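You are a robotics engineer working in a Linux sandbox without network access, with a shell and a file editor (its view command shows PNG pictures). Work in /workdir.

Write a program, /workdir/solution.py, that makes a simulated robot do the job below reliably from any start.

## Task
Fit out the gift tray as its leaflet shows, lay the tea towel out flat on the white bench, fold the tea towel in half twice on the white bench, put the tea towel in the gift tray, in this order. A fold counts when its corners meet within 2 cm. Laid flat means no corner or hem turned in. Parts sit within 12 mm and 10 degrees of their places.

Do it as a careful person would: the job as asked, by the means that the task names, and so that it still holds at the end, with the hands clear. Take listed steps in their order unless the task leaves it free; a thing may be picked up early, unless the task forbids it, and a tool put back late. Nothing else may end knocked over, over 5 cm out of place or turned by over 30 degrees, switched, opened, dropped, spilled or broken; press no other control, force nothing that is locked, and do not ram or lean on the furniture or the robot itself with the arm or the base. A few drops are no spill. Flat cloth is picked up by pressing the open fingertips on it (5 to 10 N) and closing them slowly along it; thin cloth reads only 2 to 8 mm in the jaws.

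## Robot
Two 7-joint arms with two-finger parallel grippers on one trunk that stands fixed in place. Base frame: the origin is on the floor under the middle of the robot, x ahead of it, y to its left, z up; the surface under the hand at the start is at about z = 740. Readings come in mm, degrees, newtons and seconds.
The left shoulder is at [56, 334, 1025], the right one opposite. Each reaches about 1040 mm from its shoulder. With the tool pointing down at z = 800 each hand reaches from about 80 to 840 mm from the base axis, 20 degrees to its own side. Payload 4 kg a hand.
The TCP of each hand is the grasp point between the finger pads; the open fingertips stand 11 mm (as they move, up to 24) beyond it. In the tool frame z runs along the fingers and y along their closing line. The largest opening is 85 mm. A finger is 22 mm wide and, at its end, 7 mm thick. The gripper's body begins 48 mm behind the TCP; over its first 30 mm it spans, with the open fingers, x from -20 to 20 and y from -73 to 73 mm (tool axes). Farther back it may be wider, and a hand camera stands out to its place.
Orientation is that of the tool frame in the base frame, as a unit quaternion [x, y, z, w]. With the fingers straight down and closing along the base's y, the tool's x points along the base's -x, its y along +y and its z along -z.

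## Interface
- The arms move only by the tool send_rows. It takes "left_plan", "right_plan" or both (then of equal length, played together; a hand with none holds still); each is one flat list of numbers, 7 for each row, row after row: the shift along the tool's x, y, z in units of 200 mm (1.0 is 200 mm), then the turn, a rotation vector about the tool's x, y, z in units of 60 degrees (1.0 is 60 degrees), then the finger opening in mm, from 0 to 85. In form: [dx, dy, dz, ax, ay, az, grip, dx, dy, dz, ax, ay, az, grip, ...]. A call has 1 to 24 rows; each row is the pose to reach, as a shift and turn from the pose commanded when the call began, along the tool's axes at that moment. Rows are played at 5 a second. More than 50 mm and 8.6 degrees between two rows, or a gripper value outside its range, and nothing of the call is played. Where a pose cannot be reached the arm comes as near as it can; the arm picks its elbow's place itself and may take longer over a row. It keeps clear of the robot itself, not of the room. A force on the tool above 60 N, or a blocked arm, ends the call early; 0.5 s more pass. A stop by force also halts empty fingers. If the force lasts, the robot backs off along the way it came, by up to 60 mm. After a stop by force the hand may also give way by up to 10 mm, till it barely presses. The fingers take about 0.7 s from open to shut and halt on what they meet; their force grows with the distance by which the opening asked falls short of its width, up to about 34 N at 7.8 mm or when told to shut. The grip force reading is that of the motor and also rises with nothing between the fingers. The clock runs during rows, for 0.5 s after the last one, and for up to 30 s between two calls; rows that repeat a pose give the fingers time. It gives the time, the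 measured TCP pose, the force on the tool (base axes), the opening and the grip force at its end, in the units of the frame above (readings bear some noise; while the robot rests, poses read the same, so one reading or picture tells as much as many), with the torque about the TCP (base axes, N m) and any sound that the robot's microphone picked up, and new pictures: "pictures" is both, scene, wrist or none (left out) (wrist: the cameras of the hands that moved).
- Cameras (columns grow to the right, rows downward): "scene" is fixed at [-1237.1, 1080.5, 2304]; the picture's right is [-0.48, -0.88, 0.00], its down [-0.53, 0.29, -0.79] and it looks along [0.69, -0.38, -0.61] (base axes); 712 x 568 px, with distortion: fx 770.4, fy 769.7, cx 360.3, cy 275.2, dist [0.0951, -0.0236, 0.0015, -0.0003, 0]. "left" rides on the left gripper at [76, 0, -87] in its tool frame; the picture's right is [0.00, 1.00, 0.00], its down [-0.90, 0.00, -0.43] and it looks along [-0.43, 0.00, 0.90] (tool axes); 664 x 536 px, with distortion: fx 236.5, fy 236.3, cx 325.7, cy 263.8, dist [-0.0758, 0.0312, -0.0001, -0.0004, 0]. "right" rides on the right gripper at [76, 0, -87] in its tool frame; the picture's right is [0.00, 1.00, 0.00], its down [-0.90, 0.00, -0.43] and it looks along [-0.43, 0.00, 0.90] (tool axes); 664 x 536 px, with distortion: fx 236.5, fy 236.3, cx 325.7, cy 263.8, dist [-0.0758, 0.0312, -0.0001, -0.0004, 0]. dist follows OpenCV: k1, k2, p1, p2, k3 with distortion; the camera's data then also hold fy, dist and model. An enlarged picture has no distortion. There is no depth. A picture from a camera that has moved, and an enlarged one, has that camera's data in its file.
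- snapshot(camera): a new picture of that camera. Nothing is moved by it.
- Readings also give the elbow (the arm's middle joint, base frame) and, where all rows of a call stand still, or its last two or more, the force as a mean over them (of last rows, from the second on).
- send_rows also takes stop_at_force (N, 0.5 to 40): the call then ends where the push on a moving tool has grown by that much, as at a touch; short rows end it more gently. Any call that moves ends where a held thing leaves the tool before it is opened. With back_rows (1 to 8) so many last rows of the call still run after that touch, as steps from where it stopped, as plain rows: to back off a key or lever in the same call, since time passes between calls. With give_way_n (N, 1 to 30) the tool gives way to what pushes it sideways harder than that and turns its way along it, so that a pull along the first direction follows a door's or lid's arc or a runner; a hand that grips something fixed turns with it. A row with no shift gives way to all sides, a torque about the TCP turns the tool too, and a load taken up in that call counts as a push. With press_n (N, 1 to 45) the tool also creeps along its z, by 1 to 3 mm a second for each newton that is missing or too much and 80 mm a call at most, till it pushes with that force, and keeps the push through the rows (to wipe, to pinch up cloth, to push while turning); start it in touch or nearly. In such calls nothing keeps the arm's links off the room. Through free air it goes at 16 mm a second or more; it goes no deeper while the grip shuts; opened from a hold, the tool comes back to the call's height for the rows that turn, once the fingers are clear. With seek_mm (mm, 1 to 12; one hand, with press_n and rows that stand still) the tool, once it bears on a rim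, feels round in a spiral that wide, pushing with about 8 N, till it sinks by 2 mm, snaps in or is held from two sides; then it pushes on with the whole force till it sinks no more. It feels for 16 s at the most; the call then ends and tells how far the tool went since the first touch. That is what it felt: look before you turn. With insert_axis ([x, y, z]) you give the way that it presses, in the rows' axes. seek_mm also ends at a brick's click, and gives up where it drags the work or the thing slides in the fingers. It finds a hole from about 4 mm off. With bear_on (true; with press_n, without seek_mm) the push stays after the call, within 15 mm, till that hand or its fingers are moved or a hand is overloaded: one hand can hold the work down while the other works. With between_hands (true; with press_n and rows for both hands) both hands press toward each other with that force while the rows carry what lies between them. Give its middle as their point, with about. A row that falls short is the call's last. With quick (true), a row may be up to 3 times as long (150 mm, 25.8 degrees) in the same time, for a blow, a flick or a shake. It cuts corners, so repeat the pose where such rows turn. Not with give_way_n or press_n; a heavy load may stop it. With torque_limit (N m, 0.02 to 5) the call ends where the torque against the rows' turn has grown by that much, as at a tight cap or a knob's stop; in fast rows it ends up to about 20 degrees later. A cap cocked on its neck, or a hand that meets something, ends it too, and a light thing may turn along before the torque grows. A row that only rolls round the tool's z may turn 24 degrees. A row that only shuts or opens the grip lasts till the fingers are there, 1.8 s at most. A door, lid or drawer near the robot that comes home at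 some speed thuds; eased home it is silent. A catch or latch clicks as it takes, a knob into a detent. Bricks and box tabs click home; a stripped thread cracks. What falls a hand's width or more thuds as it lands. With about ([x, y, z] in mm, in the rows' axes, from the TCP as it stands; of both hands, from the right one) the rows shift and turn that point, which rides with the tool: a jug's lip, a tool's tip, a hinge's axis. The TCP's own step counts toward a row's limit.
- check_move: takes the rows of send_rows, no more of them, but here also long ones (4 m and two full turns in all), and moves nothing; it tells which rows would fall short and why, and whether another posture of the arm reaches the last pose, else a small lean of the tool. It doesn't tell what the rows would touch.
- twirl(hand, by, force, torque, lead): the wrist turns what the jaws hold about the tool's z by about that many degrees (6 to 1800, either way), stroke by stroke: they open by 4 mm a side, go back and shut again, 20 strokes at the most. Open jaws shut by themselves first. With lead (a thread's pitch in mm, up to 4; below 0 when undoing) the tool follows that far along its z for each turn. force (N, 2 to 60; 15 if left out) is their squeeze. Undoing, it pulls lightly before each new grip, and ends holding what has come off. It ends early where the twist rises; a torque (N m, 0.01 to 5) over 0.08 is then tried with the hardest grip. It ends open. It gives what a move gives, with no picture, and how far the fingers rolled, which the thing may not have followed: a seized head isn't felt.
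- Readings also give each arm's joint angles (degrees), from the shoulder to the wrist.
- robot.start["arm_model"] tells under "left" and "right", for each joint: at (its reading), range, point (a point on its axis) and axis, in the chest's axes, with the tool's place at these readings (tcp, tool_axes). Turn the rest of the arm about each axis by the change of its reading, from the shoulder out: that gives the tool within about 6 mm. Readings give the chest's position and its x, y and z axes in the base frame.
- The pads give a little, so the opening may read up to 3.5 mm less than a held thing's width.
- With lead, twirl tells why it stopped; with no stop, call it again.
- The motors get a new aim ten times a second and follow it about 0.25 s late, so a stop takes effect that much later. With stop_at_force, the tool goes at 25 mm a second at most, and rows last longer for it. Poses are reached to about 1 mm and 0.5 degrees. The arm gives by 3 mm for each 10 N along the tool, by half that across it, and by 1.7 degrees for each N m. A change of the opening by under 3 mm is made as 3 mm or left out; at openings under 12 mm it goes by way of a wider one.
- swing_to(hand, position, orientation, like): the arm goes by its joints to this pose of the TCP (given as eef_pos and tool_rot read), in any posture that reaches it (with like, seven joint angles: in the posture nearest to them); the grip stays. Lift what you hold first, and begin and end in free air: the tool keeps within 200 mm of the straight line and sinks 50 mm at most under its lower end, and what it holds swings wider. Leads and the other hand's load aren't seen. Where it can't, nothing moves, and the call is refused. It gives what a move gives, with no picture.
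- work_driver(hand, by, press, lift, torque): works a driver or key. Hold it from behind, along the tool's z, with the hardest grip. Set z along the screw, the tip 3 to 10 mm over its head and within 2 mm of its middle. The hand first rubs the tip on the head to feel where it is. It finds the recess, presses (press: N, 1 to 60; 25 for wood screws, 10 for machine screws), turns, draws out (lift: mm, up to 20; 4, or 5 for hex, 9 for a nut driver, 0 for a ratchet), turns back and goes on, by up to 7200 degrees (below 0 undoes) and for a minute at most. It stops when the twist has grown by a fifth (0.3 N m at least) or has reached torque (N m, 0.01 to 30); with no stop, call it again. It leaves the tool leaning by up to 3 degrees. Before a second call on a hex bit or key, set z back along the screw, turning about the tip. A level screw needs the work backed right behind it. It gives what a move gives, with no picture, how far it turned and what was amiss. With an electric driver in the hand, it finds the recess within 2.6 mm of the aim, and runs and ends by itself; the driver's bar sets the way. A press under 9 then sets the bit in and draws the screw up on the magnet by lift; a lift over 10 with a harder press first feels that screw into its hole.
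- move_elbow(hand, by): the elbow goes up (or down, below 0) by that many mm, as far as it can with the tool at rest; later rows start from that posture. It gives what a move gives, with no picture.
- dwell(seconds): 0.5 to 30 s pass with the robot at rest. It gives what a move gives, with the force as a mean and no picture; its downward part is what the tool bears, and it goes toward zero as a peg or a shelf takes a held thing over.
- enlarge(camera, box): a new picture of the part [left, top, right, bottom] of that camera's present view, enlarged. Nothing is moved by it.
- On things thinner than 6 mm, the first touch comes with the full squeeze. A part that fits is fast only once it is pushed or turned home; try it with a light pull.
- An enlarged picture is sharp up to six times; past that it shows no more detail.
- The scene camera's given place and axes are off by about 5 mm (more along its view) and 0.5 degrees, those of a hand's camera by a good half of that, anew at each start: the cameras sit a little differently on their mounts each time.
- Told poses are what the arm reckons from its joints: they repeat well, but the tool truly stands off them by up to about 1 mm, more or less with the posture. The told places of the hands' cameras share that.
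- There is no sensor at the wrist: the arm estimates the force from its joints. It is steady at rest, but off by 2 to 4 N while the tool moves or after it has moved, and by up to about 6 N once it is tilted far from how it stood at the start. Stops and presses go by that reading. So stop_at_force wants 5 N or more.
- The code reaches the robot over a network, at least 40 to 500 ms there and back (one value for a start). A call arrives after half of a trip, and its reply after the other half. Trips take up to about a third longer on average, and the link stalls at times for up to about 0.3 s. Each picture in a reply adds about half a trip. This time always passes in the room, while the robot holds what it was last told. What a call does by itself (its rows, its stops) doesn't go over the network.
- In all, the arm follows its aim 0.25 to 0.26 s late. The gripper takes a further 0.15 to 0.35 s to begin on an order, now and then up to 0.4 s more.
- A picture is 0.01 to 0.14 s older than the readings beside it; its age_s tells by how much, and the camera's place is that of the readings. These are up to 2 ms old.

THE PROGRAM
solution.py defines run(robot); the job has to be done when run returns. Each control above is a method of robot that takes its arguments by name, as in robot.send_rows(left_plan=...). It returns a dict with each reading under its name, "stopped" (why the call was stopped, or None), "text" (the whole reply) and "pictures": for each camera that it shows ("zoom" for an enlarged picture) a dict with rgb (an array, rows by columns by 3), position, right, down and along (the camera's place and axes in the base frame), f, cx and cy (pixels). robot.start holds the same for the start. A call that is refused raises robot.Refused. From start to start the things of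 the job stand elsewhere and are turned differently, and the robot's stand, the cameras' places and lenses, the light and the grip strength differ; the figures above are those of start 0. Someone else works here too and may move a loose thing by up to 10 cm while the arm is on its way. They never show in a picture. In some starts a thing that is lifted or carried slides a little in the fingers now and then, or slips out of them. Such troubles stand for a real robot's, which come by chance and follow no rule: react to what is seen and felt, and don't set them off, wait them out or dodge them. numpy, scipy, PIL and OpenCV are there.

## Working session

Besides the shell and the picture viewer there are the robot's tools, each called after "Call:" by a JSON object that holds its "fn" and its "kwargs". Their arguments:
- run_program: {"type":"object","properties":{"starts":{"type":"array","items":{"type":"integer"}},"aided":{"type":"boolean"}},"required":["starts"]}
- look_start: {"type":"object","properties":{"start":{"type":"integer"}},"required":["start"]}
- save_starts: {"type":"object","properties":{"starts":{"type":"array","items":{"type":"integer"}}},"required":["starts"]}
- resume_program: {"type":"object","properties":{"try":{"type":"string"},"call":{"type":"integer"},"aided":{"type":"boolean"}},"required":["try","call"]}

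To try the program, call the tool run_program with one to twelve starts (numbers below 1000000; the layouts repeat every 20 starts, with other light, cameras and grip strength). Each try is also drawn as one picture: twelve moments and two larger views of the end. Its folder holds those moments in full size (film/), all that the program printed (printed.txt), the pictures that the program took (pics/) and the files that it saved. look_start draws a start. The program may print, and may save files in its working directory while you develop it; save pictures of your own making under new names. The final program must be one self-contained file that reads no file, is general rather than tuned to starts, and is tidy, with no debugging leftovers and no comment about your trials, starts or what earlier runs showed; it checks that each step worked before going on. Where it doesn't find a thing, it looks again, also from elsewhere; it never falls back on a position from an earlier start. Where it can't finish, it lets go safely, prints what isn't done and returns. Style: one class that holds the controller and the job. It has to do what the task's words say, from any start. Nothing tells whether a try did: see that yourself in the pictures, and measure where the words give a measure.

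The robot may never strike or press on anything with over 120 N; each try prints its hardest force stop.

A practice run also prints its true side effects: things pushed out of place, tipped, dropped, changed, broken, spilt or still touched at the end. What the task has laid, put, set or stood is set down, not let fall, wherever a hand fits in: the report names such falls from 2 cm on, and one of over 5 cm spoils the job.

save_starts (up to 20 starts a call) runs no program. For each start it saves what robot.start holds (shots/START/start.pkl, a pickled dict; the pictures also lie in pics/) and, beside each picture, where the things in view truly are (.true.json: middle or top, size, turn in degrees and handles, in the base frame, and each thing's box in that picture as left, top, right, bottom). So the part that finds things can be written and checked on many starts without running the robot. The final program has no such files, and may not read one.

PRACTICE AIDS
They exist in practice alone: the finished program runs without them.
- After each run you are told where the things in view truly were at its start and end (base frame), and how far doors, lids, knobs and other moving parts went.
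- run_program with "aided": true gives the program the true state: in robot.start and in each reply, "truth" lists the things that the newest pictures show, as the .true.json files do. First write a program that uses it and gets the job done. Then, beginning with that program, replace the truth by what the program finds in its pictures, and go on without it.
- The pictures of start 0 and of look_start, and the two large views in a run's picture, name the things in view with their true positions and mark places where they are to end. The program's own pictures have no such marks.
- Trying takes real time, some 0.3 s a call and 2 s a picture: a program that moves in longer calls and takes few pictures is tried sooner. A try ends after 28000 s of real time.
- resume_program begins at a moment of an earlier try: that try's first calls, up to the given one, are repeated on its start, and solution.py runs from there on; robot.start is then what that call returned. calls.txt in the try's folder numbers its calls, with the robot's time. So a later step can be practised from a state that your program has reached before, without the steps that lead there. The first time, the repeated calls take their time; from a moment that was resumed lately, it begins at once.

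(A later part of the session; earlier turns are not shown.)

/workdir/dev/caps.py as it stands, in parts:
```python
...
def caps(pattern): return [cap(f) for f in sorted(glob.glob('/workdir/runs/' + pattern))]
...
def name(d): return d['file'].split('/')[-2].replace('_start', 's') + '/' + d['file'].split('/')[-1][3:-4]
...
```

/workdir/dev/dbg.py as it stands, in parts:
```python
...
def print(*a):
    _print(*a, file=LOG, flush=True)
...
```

View /workdir/v/m.png

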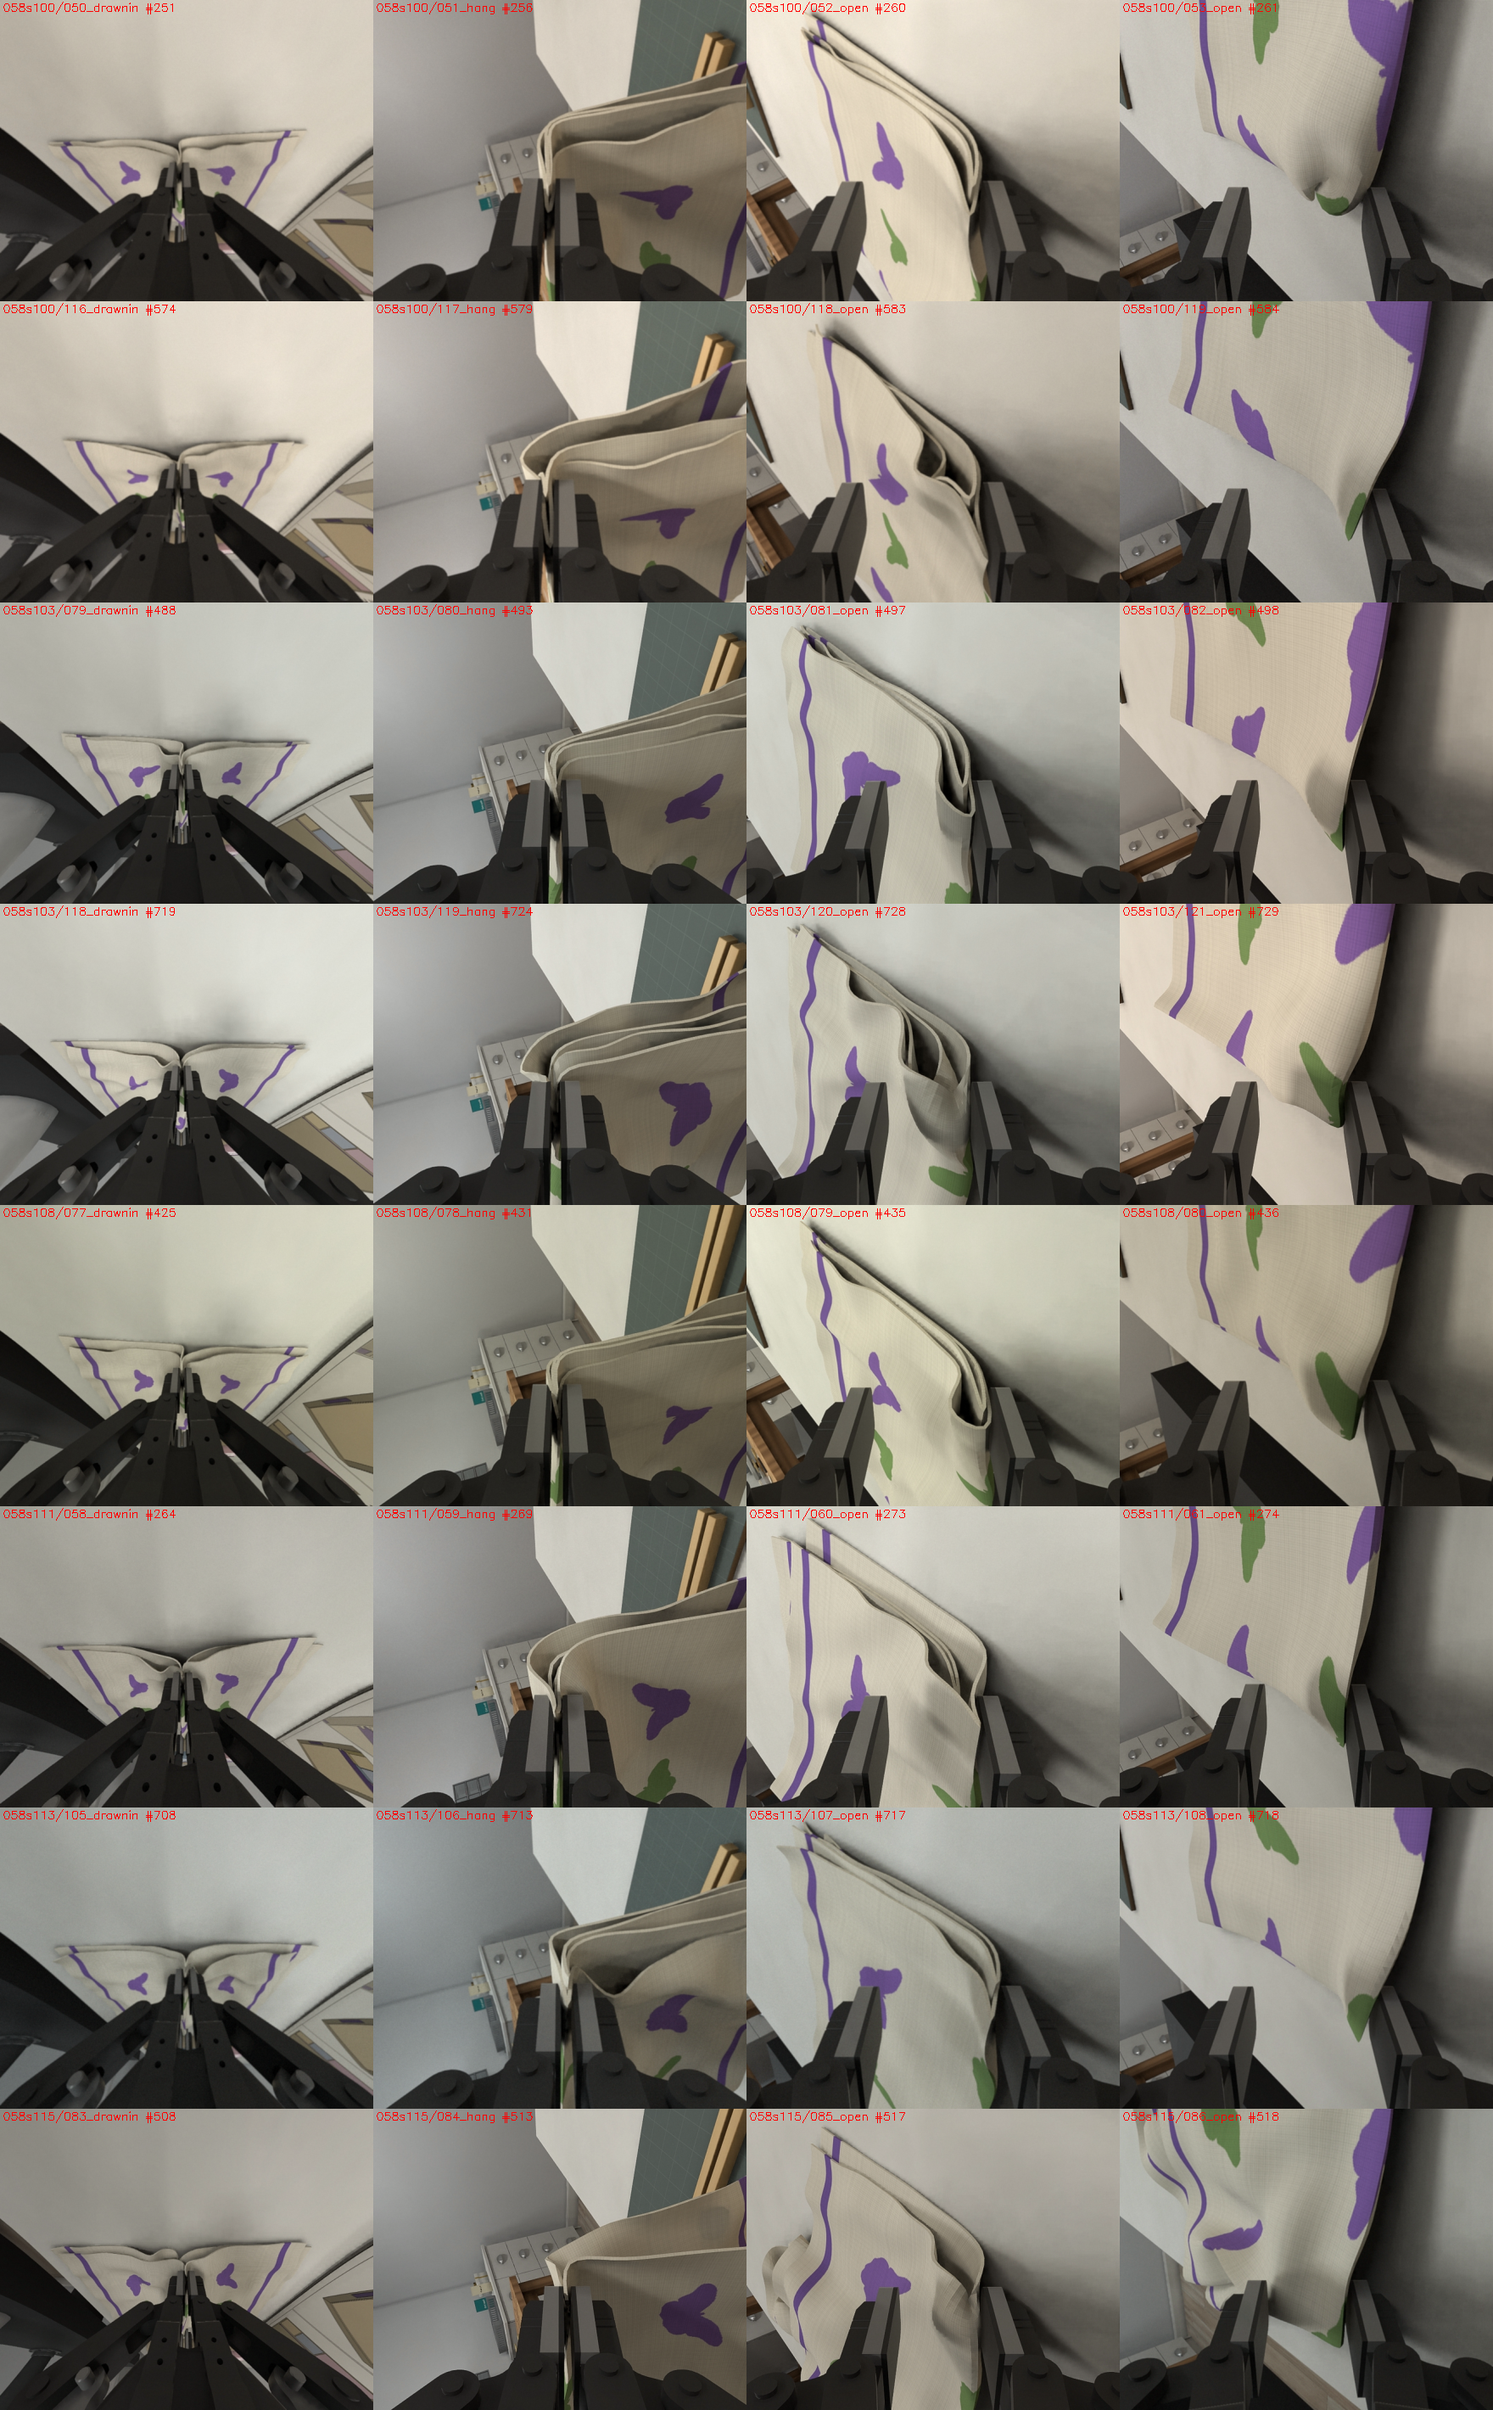

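```bash
cd /workdir/runs; for r in 054 055 056 057 058; do for d in ${r}_*; do grep -B1 "TRIAL" $d/log.txt | grep -v '^--' | paste - - | sed "s/^/$d /" | sed 's/_start/ /; s/   */ /g' | cut -c1-190; done; done; cd ../dev; cat > tv.py <<'EOF'
from caps import *
print([ (name(d),d['truth']['tea towel']['top_z']-740,d['truth']['tea towel']['lies_open']) for d in caps('058_start*/cap*open*') if d['args']['camera']=='left'])
EOF
python3 tv.py
```

```text
056 60 #272 pinch r [172,116] y270 l0 z-1 w3.2>3.2 l [170,302] y270 l17 z2 w3.6>3.2	#273 TRIAL seen 32 upper 270 lower 279 BOTH w3.2 [5,6] [-4,5]
056 61 #404 pinch r [171,118] y270 l0 z-1 w2.7>2.4 l [172,306] y270 l17 z3 w6.3>4.5	#405 TRIAL seen 28 upper 277 lower 277 BOTH w4.5 [-4,3] [-4,5]
056 61 #575 pinch r [171,123] y269 l0 z-0 w2.4>2.4 l [170,307] y269 l18 z1 w7.5>4.5	#576 TRIAL seen 48 upper 251 lower 272 BOTH w4.5 [5,5] [-16,-4]
056 65 #290 pinch r [164,119] y269 l0 z-1 w2.8>2.8 l [165,303] y269 l18 z3 w4.5>4.0	#291 TRIAL seen 42 upper 259 lower 271 BOTH w4.0 [11,3] [-1,2]
056 68 #367 pinch r [174,123] y269 l0 z-0 w2.0>2.0 l [172,309] y269 l17 z3 w6.8>4.4	#368 TRIAL seen 47 upper 257 lower 266 BOTH w4.4 [-2,10] [-11,6]
056 70 #207 pinch r [173,122] y270 l0 z-1 w3.2>3.2 l [171,309] y269 l17 z3 w6.4>4.9	#208 TRIAL seen 51 upper 251 lower 262 BOTH w4.9 [-2,12] [-13,4]
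056 70 #415 pinch r [174,112] y272 l0 z-1 w3.2>3.2 l [165,296] y272 l17 z3 w4.1>4.1	#416 TRIAL seen 42 upper 259 lower 272 BOTH w4.1 [-2,1] [-15,-13]
056 71 #163 pinch r [172,119] y270 l0 z-1 w3.2>3.2 l [171,305] y270 l18 z3 w4.4>4.0	#164 TRIAL seen 35 upper 275 lower 276 BOTH w4.0 [5,5] [4,11]
056 72 #564 pinch r [167,119] y268 l0 z-1 w2.9>2.3 l [167,305] y269 l18 z3 w6.8>5.9	#565 TRIAL seen 51 upper 245 lower 257 BOTH w5.9 [15,16] [3,-2]
056 73 #396 pinch r [164,119] y268 l0 z-0 w4.3>4.3 l [166,304] y268 l18 z2 w4.3>4.1	#397 TRIAL seen 51 upper 259 lower 267 BOTH w4.1 [19,5] [11,10]
056 76 #325 pinch r [166,113] y269 l0 z-1 w3.2>3.2 l [167,300] y269 l18 z3 w10.8>10.4	#326 TRIAL seen 39 upper 265 lower 270 BOTH w10.4 [24,-14] [19,5]
056 76 #332 pinch l [169,297] y269 l18 z2 w4.4>4.4	#333 TRIAL seen 62 upper 238 lower 237 BOTH w4.4 [20,-10] [22,3]
057 41 #383 pinch r [171,121] y269 l0 z-1 w4.0>2.9 l [169,306] y269 l17 z2 w7.2>3.6	#384 TRIAL seen 58 BOTH w3.6
057 45 #251 pinch r [176,120] y270 l0 z-1 w5.5>5.2 l [178,308] y269 l17 z3 w7.2>4.5	#252 TRIAL seen 50 BOTH w4.5
057 45 #502 pinch r [173,123] y269 l0 z-1 w6.5>2.8 l [170,310] y269 l17 z3 w8.5>4.5	#503 TRIAL seen 42 BOTH w4.5
057 46 #305 pinch r [173,119] y269 l0 z-1 w3.5>3.2 l [173,307] y269 l17 z3 w4.1>4.1	#306 TRIAL seen 61 ONE w4.1
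057 49 #473 pinch r [167,121] y271 l0 z-1 w7.0>3.7 l [162,303] y271 l18 z2 w4.1>4.1	#474 TRIAL seen 276 ONE w4.1
057 51 #228 pinch r [166,122] y269 l0 z-1 w3.0>3.0 l [168,305] y269 l17 z2 w8.1>4.4	#229 TRIAL seen 55 BOTH w4.4
057 51 #539 pinch r [167,123] y270 l0 z-1 w4.1>4.1 l [168,310] y270 l17 z3 w7.8>4.8	#540 TRIAL seen 47 BOTH w4.8
057 54 #216 pinch r [174,117] y269 l0 z-1 w3.7>3.7 l [171,303] y269 l18 z3 w4.1>4.1	#217 TRIAL seen 49 BOTH w4.1
057 54 #373 pinch r [168,121] y269 l0 z-1 w3.7>3.7 l [167,306] y269 l18 z3 w4.1>4.1	#374 TRIAL seen 50 BOTH w4.1
057 59 #282 pinch r [170,123] y269 l0 z-1 w3.1>3.1 l [169,308] y270 l17 z2 w7.9>6.5	#283 TRIAL seen 47 BOTH w6.5
057 59 #511 pinch r [163,121] y269 l0 z-1 w3.1>3.1 l [166,303] y269 l18 z3 w6.5>4.1	#512 TRIAL seen 40 BOTH w4.1
058 100 #250 pinch r [176,120] y270 l0 z-1 w2.6>2.0 l [173,306] y270 l17 z2 w7.6>5.3	#251 TRIAL seen 37 [263,265] w 5.3 2.0
058 100 #559 pinch r [179,117] y269 l0 z-1 w5.0>5.0 l [176,303] y269 l18 z3 w10.6>7.9	#560 TRIAL seen 46 [253,269] w 7.9 5.0
058 100 #566 pinch l [176,299] y270 l17 z2 w10.9>9.9	#567 TRIAL seen 46 [253,268] w 9.9 5.0
058 100 #573 pinch l [176,308] y269 l18 z2 w4.3>4.0	#574 TRIAL seen 59 [239,254] w 4.0 5.0
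058 100 #749 pinch r [162,118] y268 l0 z-1 w3.6>3.6 l [166,302] y269 l17 z3 w7.9>4.3	#750 TRIAL seen 37 [272,275] w 4.3 3.6
058 102 #743 pinch r [168,119] y268 l0 z-1 w2.9>2.9 l [174,304] y268 l18 z3 w4.3>4.0	#744 TRIAL seen 49 [246,269] w 4.0 2.9
058 103 #487 pinch r [171,121] y270 l0 z-1 w4.0>4.0 l [170,308] y270 l17 z3 w7.3>5.0	#488 TRIAL seen 45 [259,258] w 5.0 4.0
058 103 #718 pinch r [160,117] y269 l0 z-1 w2.6>2.6 l [165,302] y269 l18 z2 w5.9>3.6	#719 TRIAL seen 43 [261,275] w 3.6 2.6
058 105 #420 pinch r [173,120] y269 l0 z-1 w3.1>3.1 l [178,305] y269 l18 z4 w3.6>3.1	#421 TRIAL seen 40 [265,279] w 3.1 3.1
058 105 #708 pinch r [172,119] y270 l0 z-1 w3.1>3.1 l [174,303] y269 l18 z3 w3.6>3.1	#709 TRIAL seen 43 [261,274] w 3.1 3.1
058 108 #424 pinch r [176,120] y270 l0 z-1 w2.3>2.0 l [177,306] y269 l18 z3 w7.3>4.0	#425 TRIAL seen 45 [260,262] w 4.0 2.0
058 109 #260 pinch r [165,120] y268 l0 z-1 w3.6>3.6 l [169,305] y268 l17 z3 w6.8>4.4	#261 TRIAL seen 45 [260,260] w 4.4 3.6
058 109 #653 pinch r [170,123] y269 l0 z-1 w3.6>3.6 l [172,305] y269 l18 z4 w6.8>4.0	#654 TRIAL seen 41 [264,266] w 4.0 3.6
058 111 #263 pinch r [171,119] y269 l0 z-1 w3.8>3.8 l [169,303] y269 l18 z2 w6.1>3.2	#264 TRIAL seen 59 [246,277] w 3.2 3.8
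058 113 #458 pinch r [166,123] y270 l0 z-0 w3.9>3.9 l [169,308] y269 l17 z3 w5.9>4.3	#459 TRIAL seen 31 [269,273] w 4.3 3.9
058 113 #707 pinch r [175,120] y269 l0 z-2 w4.7>4.3 l [177,306] y269 l18 z3 w4.7>4.3	#708 TRIAL seen 46 [250,276] w 4.3 4.3
058 115 #507 pinch r [164,125] y270 l4 z-1 w3.6>3.6 l [165,307] y269 l17 z3 w3.2>2.8	#508 TRIAL seen 48 [255,275] w 2.8 3.6
058 116 #272 pinch r [161,122] y270 l0 z-1 w3.5>3.2 l [160,305] y269 l18 z2 w3.5>3.5	#273 TRIAL seen 48 [254,270] w 3.5 3.2
058 116 #515 pinch r [171,106] y267 l0 z-1 w3.2>3.2 l [178,287] y267 l18 z2 w6.5>3.5	#516 TRIAL seen 60 [234,255] w 3.5 3.2
058 116 #753 pinch r [160,122] y269 l0 z-1 w6.8>3.2 l [162,306] y269 l17 z2 w2.7>2.7	#754 TRIAL seen 44 [255,271] w 2.7 3.2
058 118 #446 pinch r [174,118] y269 l0 z-1 w3.2>3.2 l [174,305] y269 l17 z3 w3.2>3.2	#447 TRIAL seen 29 [271,276] w 3.2 3.2
058 118 #838 pinch r [174,117] y270 l0 z-1 w3.2>3.2 l [170,305] y270 l17 z2 w8.4>2.0	#839 TRIAL seen 36 [263,270] w 2.0 3.2
[('058s100/052_open', 26.0, 0.26), ('058s100/118_open', 30.0, 0.27), ('058s103/081_open', 25.0, 0.26), ('058s103/120_open', 28.0, 0.26), ('058s105/083_open', 26.0, 0.26), ('058s108/079_open', 25.0, 0.26), ('058s109/054_open', 25.0, 0.26), ('058s109/125_open', 28.0, 0.27), ('058s111/060_open', 33.0, 0.27), ('058s113/107_open', 25.0, 0.26), ('058s115/085_open', 34.0, 0.31), ('058s116/103_open', 28.0, 0.27), ('058s116/149_open', 33.0, 0.35), ('058s118/070_open', 21.0, 0.26)]grep: 054_start0/log.txt: No such file or directory
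grep: 055_start1/log.txt: No such file or directory
```

```bash
cd /workdir/dev; wc -l p/*.py g7.py fbase.py dbg.py; cat p/3towel.py | head -420
```

```text
  524 p/0head.py
  129 p/1move.py
  245 p/2tray.py
  620 p/3towel.py
  109 g7.py
   45 fbase.py
   78 dbg.py
 1750 total

    # The towel's room on the bench

    def spot(self, x, y, height=0.0):
        """A place given from the bench's near edge and from the tray's side."""
        return vec(self.edge + x, self.side + y, BENCH + height)

    def over(self, hand):
        return self.tip(hand) - self.spot(0, 0)

    def depth(self, y):
        """How far it is from the near edge to the leaflet's foot."""
        return np.polyval(self.foot, np.clip(y, 20, 370))

    def measure_bench(self):
        """Finds the tray's side, the bench's near edge and the parts board."""
        self.view_tray()
        self.side = max(self.in_tray(x, TRAY / 2 + 3, 0)[1] for x in (-TRAY / 2, TRAY / 2))
        pic = self.view((self.tray[0], self.side + 300), 1200)
        places = raster((self.tray[0] - 150, self.side + 220), (170, 200), 1)
        lightness = np.median(np.nan_to_num(tints(pic, places, BENCH)[..., 2], nan=-2), axis=1)
        self.edge = places[np.argmax(lightness > np.percentile(lightness, 70) - 0.25), 0, 0]
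        places = raster(self.spot(200, 450)[:2], (170, 200), 2)
        tint = tints(pic, places, BENCH + 6, 1)
        board = ndimage.binary_opening((tint[..., 2] < -0.55) & (tint[..., 0] < 0) & (tint[..., 1] > 0.02), iterations=3)
        self.board = places[board][:, 1].min(initial=self.side + 500) - self.side
        self.foot = vec(0, 365)

    def measure_leaflet(self, pic, cloth):
        """Finds the line where the leaflet meets the bench, beside what the towel hides of it."""
        places = raster(self.spot(330, 190)[:2], (130, 200), 2)
        groove = ndimage.gaussian_filter1d(tints(pic, places, BENCH)[..., 2], 1.0, axis=0, order=2)
        hidden = cKDTree(cloth).query(places, distance_upper_bound=10)[0] < 10
        slants, lines = straight_edge(np.where(hidden, 0.1, np.nan_to_num(groove).clip(0, 0.012) / 0.012))
        best = np.argmax(lines.max(1))
        row = np.argmax(lines[best] > 0.7 * lines.max())
        if lines.max() > 0.88 * self.groove:
            self.foot, self.groove = vec(slants[best], 200 + 2 * row - 190 * slants[best]), max(self.groove, lines.max())

    def make_room(self):
        """Nudges back the end of the leaflet that leaves too little room for the flat towel."""
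        y = 70 if self.foot[0] > 0 else 330
        start = self.spot(self.depth(y) - 30, y, 14)
        self.go('left', (*pose(start + 90 * UP, 180, -28), 0), pose(start, 180, -28), rest=1)
        self.go('left', self.shifted('left', vec(25 + min(332 - self.depth(y), 48), 0, 0)), step=8, stop_at_force=15)
        self.go('left', self.shifted('left', vec(-25, 0, 15)), self.shifted('left', vec(-25, 0, 100)))

    def on_bench(self, places):
        return (places[..., 0] < self.edge + self.depth(places[..., 1] - self.side) + 4) & (places[..., 1] > self.side + 2)

    def look(self, hand='left', leaflet=False):
        """Looks down on the bench for the towel: the places that it covers, its stripes and its butterflies."""
        if hand == 'left' and not self.holding('right'):
            self.park('right')
        for x, y, z in ((235, 225, 1180), (200, 150, 1200)):
            pic = self.view(self.spot(x, y - 70 * (hand == 'right'))[:2], z - 40 * (hand == 'right'), 180, BROAD, hand)
            places = raster(self.spot(210, 300)[:2], (210, 297), 1.5)
            for again in (True, False)[not leaflet:]:
                towel = towel_in(pic, places, self.on_bench(places))
                if again and len(towel[0]):
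                    self.measure_leaflet(pic, towel[0])
            if len(towel[0]):
                return towel
        raise Stuck("the tea towel isn't on the bench")

    def off_leaflet(self, at, axes, opening=0):
        x, y, z = (at + hull(opening) @ axes.T - self.spot(0, 0)).T
        behind_tray = self.tray[0] - self.edge + TRAY / 2 + 45
        return np.all(z > 2 * (x - np.maximum(self.depth(y), behind_tray * (y < 0))))

    def clear(self, at, axes, opening):
        """Whether the hand has its fingertips over the bench and keeps off the tray, the leaflet and the parts board."""
        x, y, z = (at + hull(opening) @ axes.T - self.spot(0, 0)).T
        tray = (y < 0) & (np.abs(x + self.edge - self.tray[0]) < TRAY / 2 + 12)
        tops = np.max([50 * tray, 10 * (y > self.board - 2), 28 * (y > self.board + 25)], axis=0)
        return x[:4].min() > -6 and not np.any((tops > 0) & (z < tops)) and self.off_leaflet(at, axes, opening)

    # Handling cloth

    def bear(self, ways, **options):
        """Moves hands that hold the cloth."""
        if not self.move(ways, **options) or not all(map(self.holding, ways)):
            raise Stuck("the tea towel was lost on the way")

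    def hold(self, ways, **options):
        """Takes the cloth through each hand's (x, y, height, yaw) waypoints."""
        self.bear({hand: [reaching(hand, self.spot(*point[:3]), point[3]) for point in way] for hand, way in ways.items()}, **options)

    def line(self):
        """Where the middle of the line from the right hand to the left one is, and its bearing."""
        return vec((self.over('left') + self.over('right'))[:2] / 2, bearing(self.tip('left') - self.tip('right')))

    def take_line(self, roll=0):
        """Notes how far apart the hands are and how they stand to the line between them, but for that roll."""
        self.span = self.apart()
        self.stance = {hand: turned(vec(-roll, 0, 0)) @ turned(-self.line()[2] * UP) @ self.axes[hand] for hand in HANDS}

    def line_ways(self, way):
        """Each hand's poses that take the line through (x, y, bearing, height, roll) waypoints; the hands turn and roll with it."""
        ways = {hand: [] for hand in HANDS}
        for x, y, angle, height, roll in way:
            for hand in HANDS:
                axes = turned(angle * UP) @ turned(vec(roll, 0, 0)) @ self.stance[hand]
                tip = self.spot(*(vec(x, y) + SIDE[hand] * self.span / 2 * heading(angle)), height)
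                ways[hand].append(eased(hand, tip - TIP * axes[:, 2], axes, free=self.off_leaflet))
            # Where the wrists come too near to each other, the one that has more room leans away.
            lack = 165 - np.linalg.norm(np.subtract(*[at - HAND * axes[:, 2] for at, axes in (ways[hand][-1] for hand in HANDS)]))
            leaning = {hand: tilted(*ways[hand][-1], SIDE[hand] * max(0, lack) / 5.8 * vec(heading(angle + 90), 0)) for hand in HANDS}
            hand = min(HANDS, key=lambda hand: strain(hand, *leaning[hand]) + 15 * (not self.off_leaflet(*leaning[hand])))
            ways[hand][-1] = leaning[hand]
        return ways

    def carry_line(self, way):
        self.bear(self.line_ways(way), step=25, rest=1)

    def touching(self, hand, place, yaws, opening=50, lean=0):
        """Pose with both open fingertips just over place, as near to that lean as arm and room allow; None if there is none."""
        for yaw in yaws:
            for angle in sorted(range(-34, 35, 2), key=lambda angle: abs(angle - lean)):
                at, axes = pose(vec(place, BENCH + 2 + 11 * abs(heading(angle)[1])), yaw, angle)
                if strain(hand, at, axes, 704) < 2 and abs(twist(hand, at, axes)) < 135 and self.clear(at, axes, opening):
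                    return at, axes, opening

    def at_corner(self, hand, corner, slants=(0,), insets=(38, 57)):
        """Pose for pinching up a corner with the fingers closing along its first hem, or at a slant to it; else None."""
        point, closing, ridge = corner
        yaw = wrapped(ridge, 180 + bearing(point - SHOULDER[hand][:2]), 180)
        for slant in slants:
            for inset in insets:
                touch = self.touching(hand, point + inset * heading(closing) + STRIPE * heading(ridge), yaw + slant + vec(0, 180))
                if touch:
                    return touch

    def press(self, poses, force):
        """Sets each hand's fingertips down at its pose."""
        if not all(poses.values()):
            raise Stuck("the tea towel lies out of reach")
        middle = np.mean([at for at, _, _ in poses.values()], axis=0)
        aside = {hand: 25 * unit(at - middle) * (np.linalg.norm(at - middle) < 115) for hand, (at, _, _) in poses.items()}
        if not self.move({hand: [(at + 75 * UP + aside[hand], axes, opening), (at - 6 * axes[:, 2], axes)]
                          for hand, (at, axes, opening) in poses.items()}):
            raise Stuck("the hands don't get down to the bench")
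        self.play({hand: [self.shifted(hand, 0)] * 7 for hand in poses}, press_n=force)
        self.yaw.update({hand: bearing(self.axes[hand][:, 1]) - 90 for hand in poses})

    def stroke(self, poses, drags, force=5):
        """Drags what lies under each hand's pose along the bench."""
        self.press(poses, force)
        count = 3 + int(max(map(np.linalg.norm, drags.values())) / 8)
        self.play({hand: [self.shifted(hand, vec(min(1, k / count) * vec(drags[hand]), 0)) for k in range(1, count + 2)] for hand in poses},
                  press_n=force)
        self.move({hand: [self.shifted(hand, 90 * UP)] for hand in poses})

    def nip(self, hands, force=8):
        """Closes the pressed fingers on the cloth and lifts it a little; tells which hands have missed it."""
        self.play({hand: [self.shifted(hand, 0, self.grip[hand] * share) for share in (0.8, 0.6, 0.4, 0.2, 0, 0)] for hand in hands}, press_n=force)
        self.play({hand: [self.shifted(hand, height * UP) for height in (2.5, 2.5, 2.5, 8, 16, 25)] for hand in hands})
        return [hand for hand in hands if not self.holding(hand)]

    def pinch(self, poses, force=8):
        """Pinches up the cloth under each hand's pose."""
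        for _ in range(2):
            self.press(poses, force)
            poses = {hand: poses[hand] for hand in self.nip(poses, force)}
            if not poses:
                return
        raise Stuck("the tea towel wasn't pinched up")

    def pinch_corners(self, corners):
        self.pinch({hand: self.at_corner(hand, corner, (0, 30, -30, 60, -60)) for hand, corner in corners.items()})

    def open_fingers(self, hands, opening):
        """Opens the fingers without their digging into what lies below."""
        self.play({hand: [self.shifted(hand, UP * share * opening / 2 * abs(self.axes[hand][2, 1]), opening) for share in (0.5, 1, 1)]
                   for hand in hands})

    def release(self, *hands):
        self.open_fingers(hands, 42)
        ways = {hand: [self.shifted(hand, height * UP) for height in (15, 90)] for hand in hands}
        if not self.move(ways):
            self.move({hand: way[1:] for hand, way in ways.items()})

    def put_down(self):
        """Sets down in the middle of the towel's room whatever the hands still hold, and takes them away."""
        hands = list(filter(self.holding, HANDS))[:1 + (self.apart() > 240)]
        self.move({hand: [self.shifted(hand, 0, 0 if hand in hands else 42)] * 2
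                   + [self.shifted(hand, UP * max(0, 130 - self.over(hand)[2]))] for hand in HANDS})
        for hand in HANDS:
            if hand not in hands and self.axes[hand][2, 2] > -0.4:
                self.go(hand, self.shifted(hand, 150 * UP))
                self.swing(hand, *self.abreast(hand, 270))
            if hand not in hands and (hand == 'right' or hands):
                self.park(hand)
        if hands:
            half = min(self.apart() / 2, 130) * (len(hands) - 1)
            self.move({hand: [self.abreast(hand, half, 220)] for hand in hands})
            self.move({hand: [reaching(hand, self.spot(190, 220 + SIDE[hand] * half, height), FACING[hand]) for height in (480, 30)]
                       for hand in hands})
            self.release(*hands)

    def apart(self):
        return np.linalg.norm(self.tip('left') - self.tip('right'))

    def stretch(self, most):
        """Draws the hands apart till the cloth between them is taut; tells how far apart they may be."""
        middle, line = (self.tip('left') + self.tip('right')) / 2, unit(self.tip('left') - self.tip('right'))
        pulls, span = [], self.apart()
        while True:
            pulls.append((vec(self.reply['right_wrist_force']) - self.reply['left_wrist_force']) @ line / 2)
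            if pulls[-1] - min(pulls) > 2.7 or span > most or not all(map(self.holding, HANDS)):
                return span - 7
            span += 8
            self.move({hand: [self.shifted(hand, middle + SIDE[hand] * span / 2 * line - self.tip(hand))] for hand in HANDS}, rest=1)

    def draw_pair(self, way, y, span, **options):
        """Takes the middle of the line between the hands through (x, height) waypoints."""
        self.hold({hand: [(x, y + SIDE[hand] * span / 2, height, self.yaw[hand]) for x, height in way] for hand in HANDS}, **options)

    def settle(self):
        self.read(self.robot.dwell(seconds=1.5))

    # Getting hold of a long hem

    def abreast(self, hand, out=140, y=275):
        return reaching(hand, vec(480, y + SIDE[hand] * out, 1280), FACING[hand])

    def lift_heap(self, cloth, stripes):
        """Pinches up with the left hand the sharpest corner that it can get at, or else any part of the towel."""
        corners = [(point, *hems[::order]) for point, *hems in tips(cloth, stripes) for order in (1, -1)
                   if point[0] < self.edge + min(self.depth(point[1] - self.side) - 25, 270)]
        inner = cloth[np.argsort(np.linalg.norm(cloth - self.spot(165, 230)[:2], axis=1))[::300]]
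        corners += [(point - (STRIPE, 38), 90, 0) for point in inner]
        self.pinch_corners({'left': next((corner for corner in corners if self.at_corner('left', corner)), corners[0])})
        self.hold({'left': [(*self.over('left')[:2], 100, self.yaw['left'])]})

    def lowest_point(self, holder):
        """Brings the hanging towel's lowest point to the height of the other hand's camera and finds it from two sides."""
        hand, (place, way, _, asides) = OTHER[holder], HANGING[holder]
        eyes, points = [], []
        for _ in range(10):
            eye = vec(place + asides[0] * heading(way + 90) - 280 * heading(way), EYE - CAMERA[0])
            self.go(hand, level(eye, way, CAMERA[2]), rest=2)
            if not self.holding(holder):
                break
            pic = self.picture(hand)
            point = hanging_tip(pic, place, way, asides[0] - 15 if hand == 'right' else 140)
            rise = min(-60 if point is None else 45 if point[2] < EYE + 8 else EYE + 30 - point[2], HIGHEST - self.tip(holder)[2])
            if point is None or abs(rise) > 20 and not points:
                eyes, points = [], []
                self.go(holder, self.shifted(holder, rise * UP), step=25)
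                continue
            eyes, points, asides = eyes[-1:] + [pic['position']], points[-1:] + [point], asides[::-1]
            if len(points) == 2 and np.linalg.norm(crossing(eyes, points)[:2] - place) < 150:
                return crossing(eyes, points)
        raise Stuck("the hanging tea towel's lowest corner wasn't seen")

    def take_lowest(self, holder, height):
        """Lets the towel hang from one hand and grips its lowest corner with the other; tells how far down that was."""
        hand, (place, way, joints, _) = OTHER[holder], HANGING[holder]
        self.go(hand, (*self.abreast(hand, 270), 85))
        self.swing(hand, *level(vec(place, 1090), way, 200), joints)
        hang = pose(vec(place, height), 180 + bearing(place - SHOULDER[holder][:2]) - 90 * SIDE[holder], 0, 75 * SIDE[holder])
        if holder == 'left':
            self.go(holder, hang)
        else:
            self.swing(holder, *hang, (49, 15, 0, 50, 0, 40, 90))
        self.settle()
        for _ in range(3):
            corner = self.lowest_point(holder) + 20 * UP
            self.go(hand, level(corner - 45 * UP, way, 60), level(corner - 25 * UP, way, 10), level(corner, way, -4), step=25, rest=1)
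            self.play({hand: [self.shifted(hand, 0, 0)] * 5})
            if self.holding(hand):
                length = np.linalg.norm(self.at['left'] - self.at['right'])
                self.move({hand: [self.abreast(hand, np.clip(length / 2 - 5, 90, 140))] for hand in HANDS})
                return length
            self.go(hand, self.shifted(hand, -40 * (UP + self.axes[hand][:, 2]), 85))
        raise Stuck("the hanging tea towel's lowest corner wasn't gripped")

    def take_diagonal(self):
        """Goes hand after hand to the lowest corner till the hands hold opposite corners; tells how far these are apart."""
        holder = 'left'
        for count in range(5):
            length = self.take_lowest(holder, HIGHEST if count else 1450)
            if not self.holding(OTHER[holder]):
                break
            if length > 470 - 8 * count and self.holding(holder):
                return length
            self.play({holder: [self.shifted(holder, 0, 60)] * 4})
            holder = OTHER[holder]
        raise Stuck("opposite corners of the tea towel weren't found")

    def take_hem(self, span):
        """Lays the towel down doubled along its diagonal and gets hold of both ends of the long hem that lies on top."""
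        far, self.yaw = min(370, self.depth(200), self.depth(370)) - 5, dict(FACING)
        self.draw_pair([(far, 310)], 35 + span / 2, span - 10, rest=2)
        span = self.stretch(500)
        self.draw_pair([(far, 268), (far - 60, 235), (90, 60)], 35 + span / 2, span, step=28)
        self.hold({'left': [(70, 35 + span, 40, FACING['left'])], 'right': [(70, 35, 14, FACING['right'])]})
        self.release('right')
        cloth, stripes, _ = self.look('right', leaflet=True)
        if sum(extent(stripe) ** 2 * np.sign(np.subtract(*ends(stripe))[0]) for stripe in stripes[:4]) < 0:
            self.pinch_corners({'right': outermost(cloth, stripes, -30)})
            return
        self.pinch_corners({'right': outermost(cloth, stripes, -100)})
        self.release('left')
        cloth = cloth[cloth[:, 1] < self.side + self.board]
        self.pinch_corners({'left': outermost(cloth[cloth[:, 0] >= min(self.edge + 135, cloth[:, 0].max())], stripes, 30)})

    # Laying the towel out

    def lay_by_hem(self, way):
        """Lets the towel hang from its held hem and lays it down, away from the robot (way 1) or toward it (-1)."""
        room, middle = min(self.depth(0), self.depth(TOWEL[1]), 365), min(self.board + 19, 500) / 2
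        turn = 90 - self.line()[2]
        lifts = {hand: (*self.over(hand)[:2], 70, self.yaw[hand]) for hand in HANDS}
        self.yaw = {hand: yaw + turn * (yaw != FACING[hand]) for hand, yaw in self.yaw.items()}
        start, span = -16 if way > 0 else room - 5, min(self.apart() - 5, 395)
        self.hold({hand: [lifts[hand], (170, middle + SIDE[hand] * span / 2, 375, self.yaw[hand])] for hand in HANDS}, rest=2)
        span = self.stretch(420)
        self.draw_pair([(start, 338)], middle, span, step=28)
        self.settle()
        if way < 0:
            end, path = 50, [(start, 310), (start - 70, 265), (85, 60)]
        else:
            # The free hem goes down past the bench's edge, so that it is drawn up onto the bench and can't turn in.
            end = min(room - 6, 335) - STRIPE
            path = [(start, 255), (start + 70, 240), (end - 35, 60)]
        self.draw_pair(path, middle, span, step=28)
        self.set_down({hand: vec(end, middle + SIDE[hand] * span / 2) for hand in HANDS}, way)

    def set_down(self, places, way):
        """Sets the held hem down backward and inward, so that its corners trail out, and drags it on to the places."""
        self.hold({hand: [(*(place - (14 * way, 0)), 45, self.yaw[hand])] for hand, place in places.items()}, step=28)
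        poses = {hand: self.touching(hand, self.spot(*place)[:2] - (0, 9 * SIDE[hand]), [self.yaw[hand]], 40) for hand, place in places.items()}
        if all(poses.values()) and self.move({hand: [(at - 3 * axes[:, 2] - (28 * way, 17 * SIDE[hand], 0), axes)]
                                              for hand, (at, axes, _) in poses.items()}, step=12):
            self.play({hand: [self.shifted(hand, share * vec(28 * way, 43 * SIDE[hand], 0), opening) for share, opening in zip(
                (0, 0, 0, 0.15, 0.32, 0.5, 0.68, 0.85, 1, 1), (0, 0, 14, 28, 42, 42, 42, 42, 42, 42))] for hand in HANDS}, press_n=4)
        self.release(*HANDS)

    def smooth(self, cloth, hem, narrow):
        """Strokes the corners of a long hem outward, to draw out the pleats that the fingers have left."""
        poses, drags = {}, {}
        for (hand, (point, along, across)), lack in zip(hem_corners(cloth, hem)[0].items(), np.clip(narrow, 0, 12)):
            poses[hand] = next(filter(None, (self.touching(hand, point + inset * heading(along) + STRIPE * heading(across),
                                                           [wrapped(across, 180, 180)], 0) for inset in (12, 24, 36))), None)
            drags[hand] = -(TOWEL[1] + 3 - extent(hem)) / 2 * heading(along) - lack * heading(across)
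        self.stroke(poses, drags)

    def corner_cut(self, point):
        """Looks closely at a corner of the spread towel: by how much the cloth falls short of it."""
        stands = [(point + (ahead, 0), z, yaw) for z in (1000, 1045) for ahead in (0, 50, 100) for yaw in (180, 240, 120, 270, 90)]
        pic = self.view(*min(stands, key=lambda stand: strain('left', *camera_pose(*stand))), CLOSE)
        places = raster(point, 90, 1.25)
        cloth, stripes, _ = towel_in(pic, places, self.on_bench(places))
        seen = [(end, stripe) for stripe in stripes if extent(stripe) > 45 for end in ends(stripe) if np.linalg.norm(end - point) < 35]
        if not seen:
            return 99.0
        end, stripe = seen[0]
        return np.linalg.norm(cloth - stripe_corner(cloth, stripe, end, near(cloth, end, 70).mean(0) - end)[0], axis=1).min()

    def iron(self, corner):
        """Wipes a corner outward and presses it, in case that it curls up."""
        point, along, across = corner
        inward = vec(unit(heading(along) + heading(across)), 0)
        touch = self.touching('left', point + 10 * inward[:2], [wrapped(bearing(inward) - 90, 180, 180), 180], 0)
        if touch:
            at, axes, _ = touch
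            self.go('left', (at + 60 * UP + 24 * inward, axes, 0), (at + 15 * UP + 24 * inward, axes))
            self.go('left', (at + 3 * UP + 24 * inward, axes), (at + 2 * UP + 3 * inward, axes), (at, axes), step=8)
            self.play({'left': [self.shifted('left', 0)] * 4}, press_n=7)
            self.go('left', self.shifted('left', 15 * UP), self.shifted('left', 80 * UP))

    def unfurl(self):
        """Gets the towel that hangs from the left hand by a long hem, and lays it down."""
        self.go('left', self.abreast('left'))
        self.take_hem(self.take_diagonal())
        self.lay_by_hem(-1)

    def spread(self):
        """Lays the towel out flat; gives its stripes, the far one first, and its butterflies."""
        lays, strokes, squared, nudged = 0, [], 0, False
        for count in range(40):
            if self.reply['t'] > PATIENCE:
                break
            cloth, stripes, marks = self.look(leaflet=count < 2 or nudged)
            hems = sorted((stripe for stripe in stripes[:2] if extent(stripe) > 280), key=lambda stripe: -stripe[:, 0].mean())
            flaws = [flaw(cloth, hem) for hem in hems]
            laid = len(hems) == 2 and lies_square(hems)
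            if laid and max(*flaws, narrowing(hems).max() - 4) < np.interp(squared, (0, 3, 8, 14), (5, 8, 8.5, 12)):
                return hems, marks
            squared += laid
            nudged = count > 0 and not self.room_made and min(self.depth(0), self.depth(TOWEL[1])) < 318
            if nudged:
                self.room_made, self.groove = True, 0.4
                self.make_room()
                continue
            try:
                if laid and narrowing(hems).max() < 22 and len(strokes) < 4:
                    pleated = [flaws[k] < 50 and corner_gap(cloth, hems[k]) <= 7 for k in (0, 1)]
                    k = np.argmax(flaws) if all(pleated) else 0
                    if (all(pleated) or pleated[0] and flaws[0] > 8) and all(flaws[k] < was - 2 for hem, was in strokes if hem == k):
                        strokes.append((k, flaws[k]))
                        self.smooth(cloth, hems[k], narrowing(hems))
                        continue
                strokes = []
                for k in np.argsort(np.maximum(flaws, 8), kind='stable')[:2 * (lays < 6)]:
                    corners, beyond = hem_corners(cloth, hems[k])
                    if flaws[k] < 30 and all(self.at_corner(hand, corners[hand]) for hand in HANDS):
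                        lays += 1
                        self.pinch_corners(corners)
                        self.lay_by_hem(-1 if beyond else 1)
                        break
                else:
                    lays = 0
                    self.lift_heap(cloth, stripes)
                    self.unfurl()
            except Stuck as trouble:
                self.note(trouble)
                self.put_down()
```

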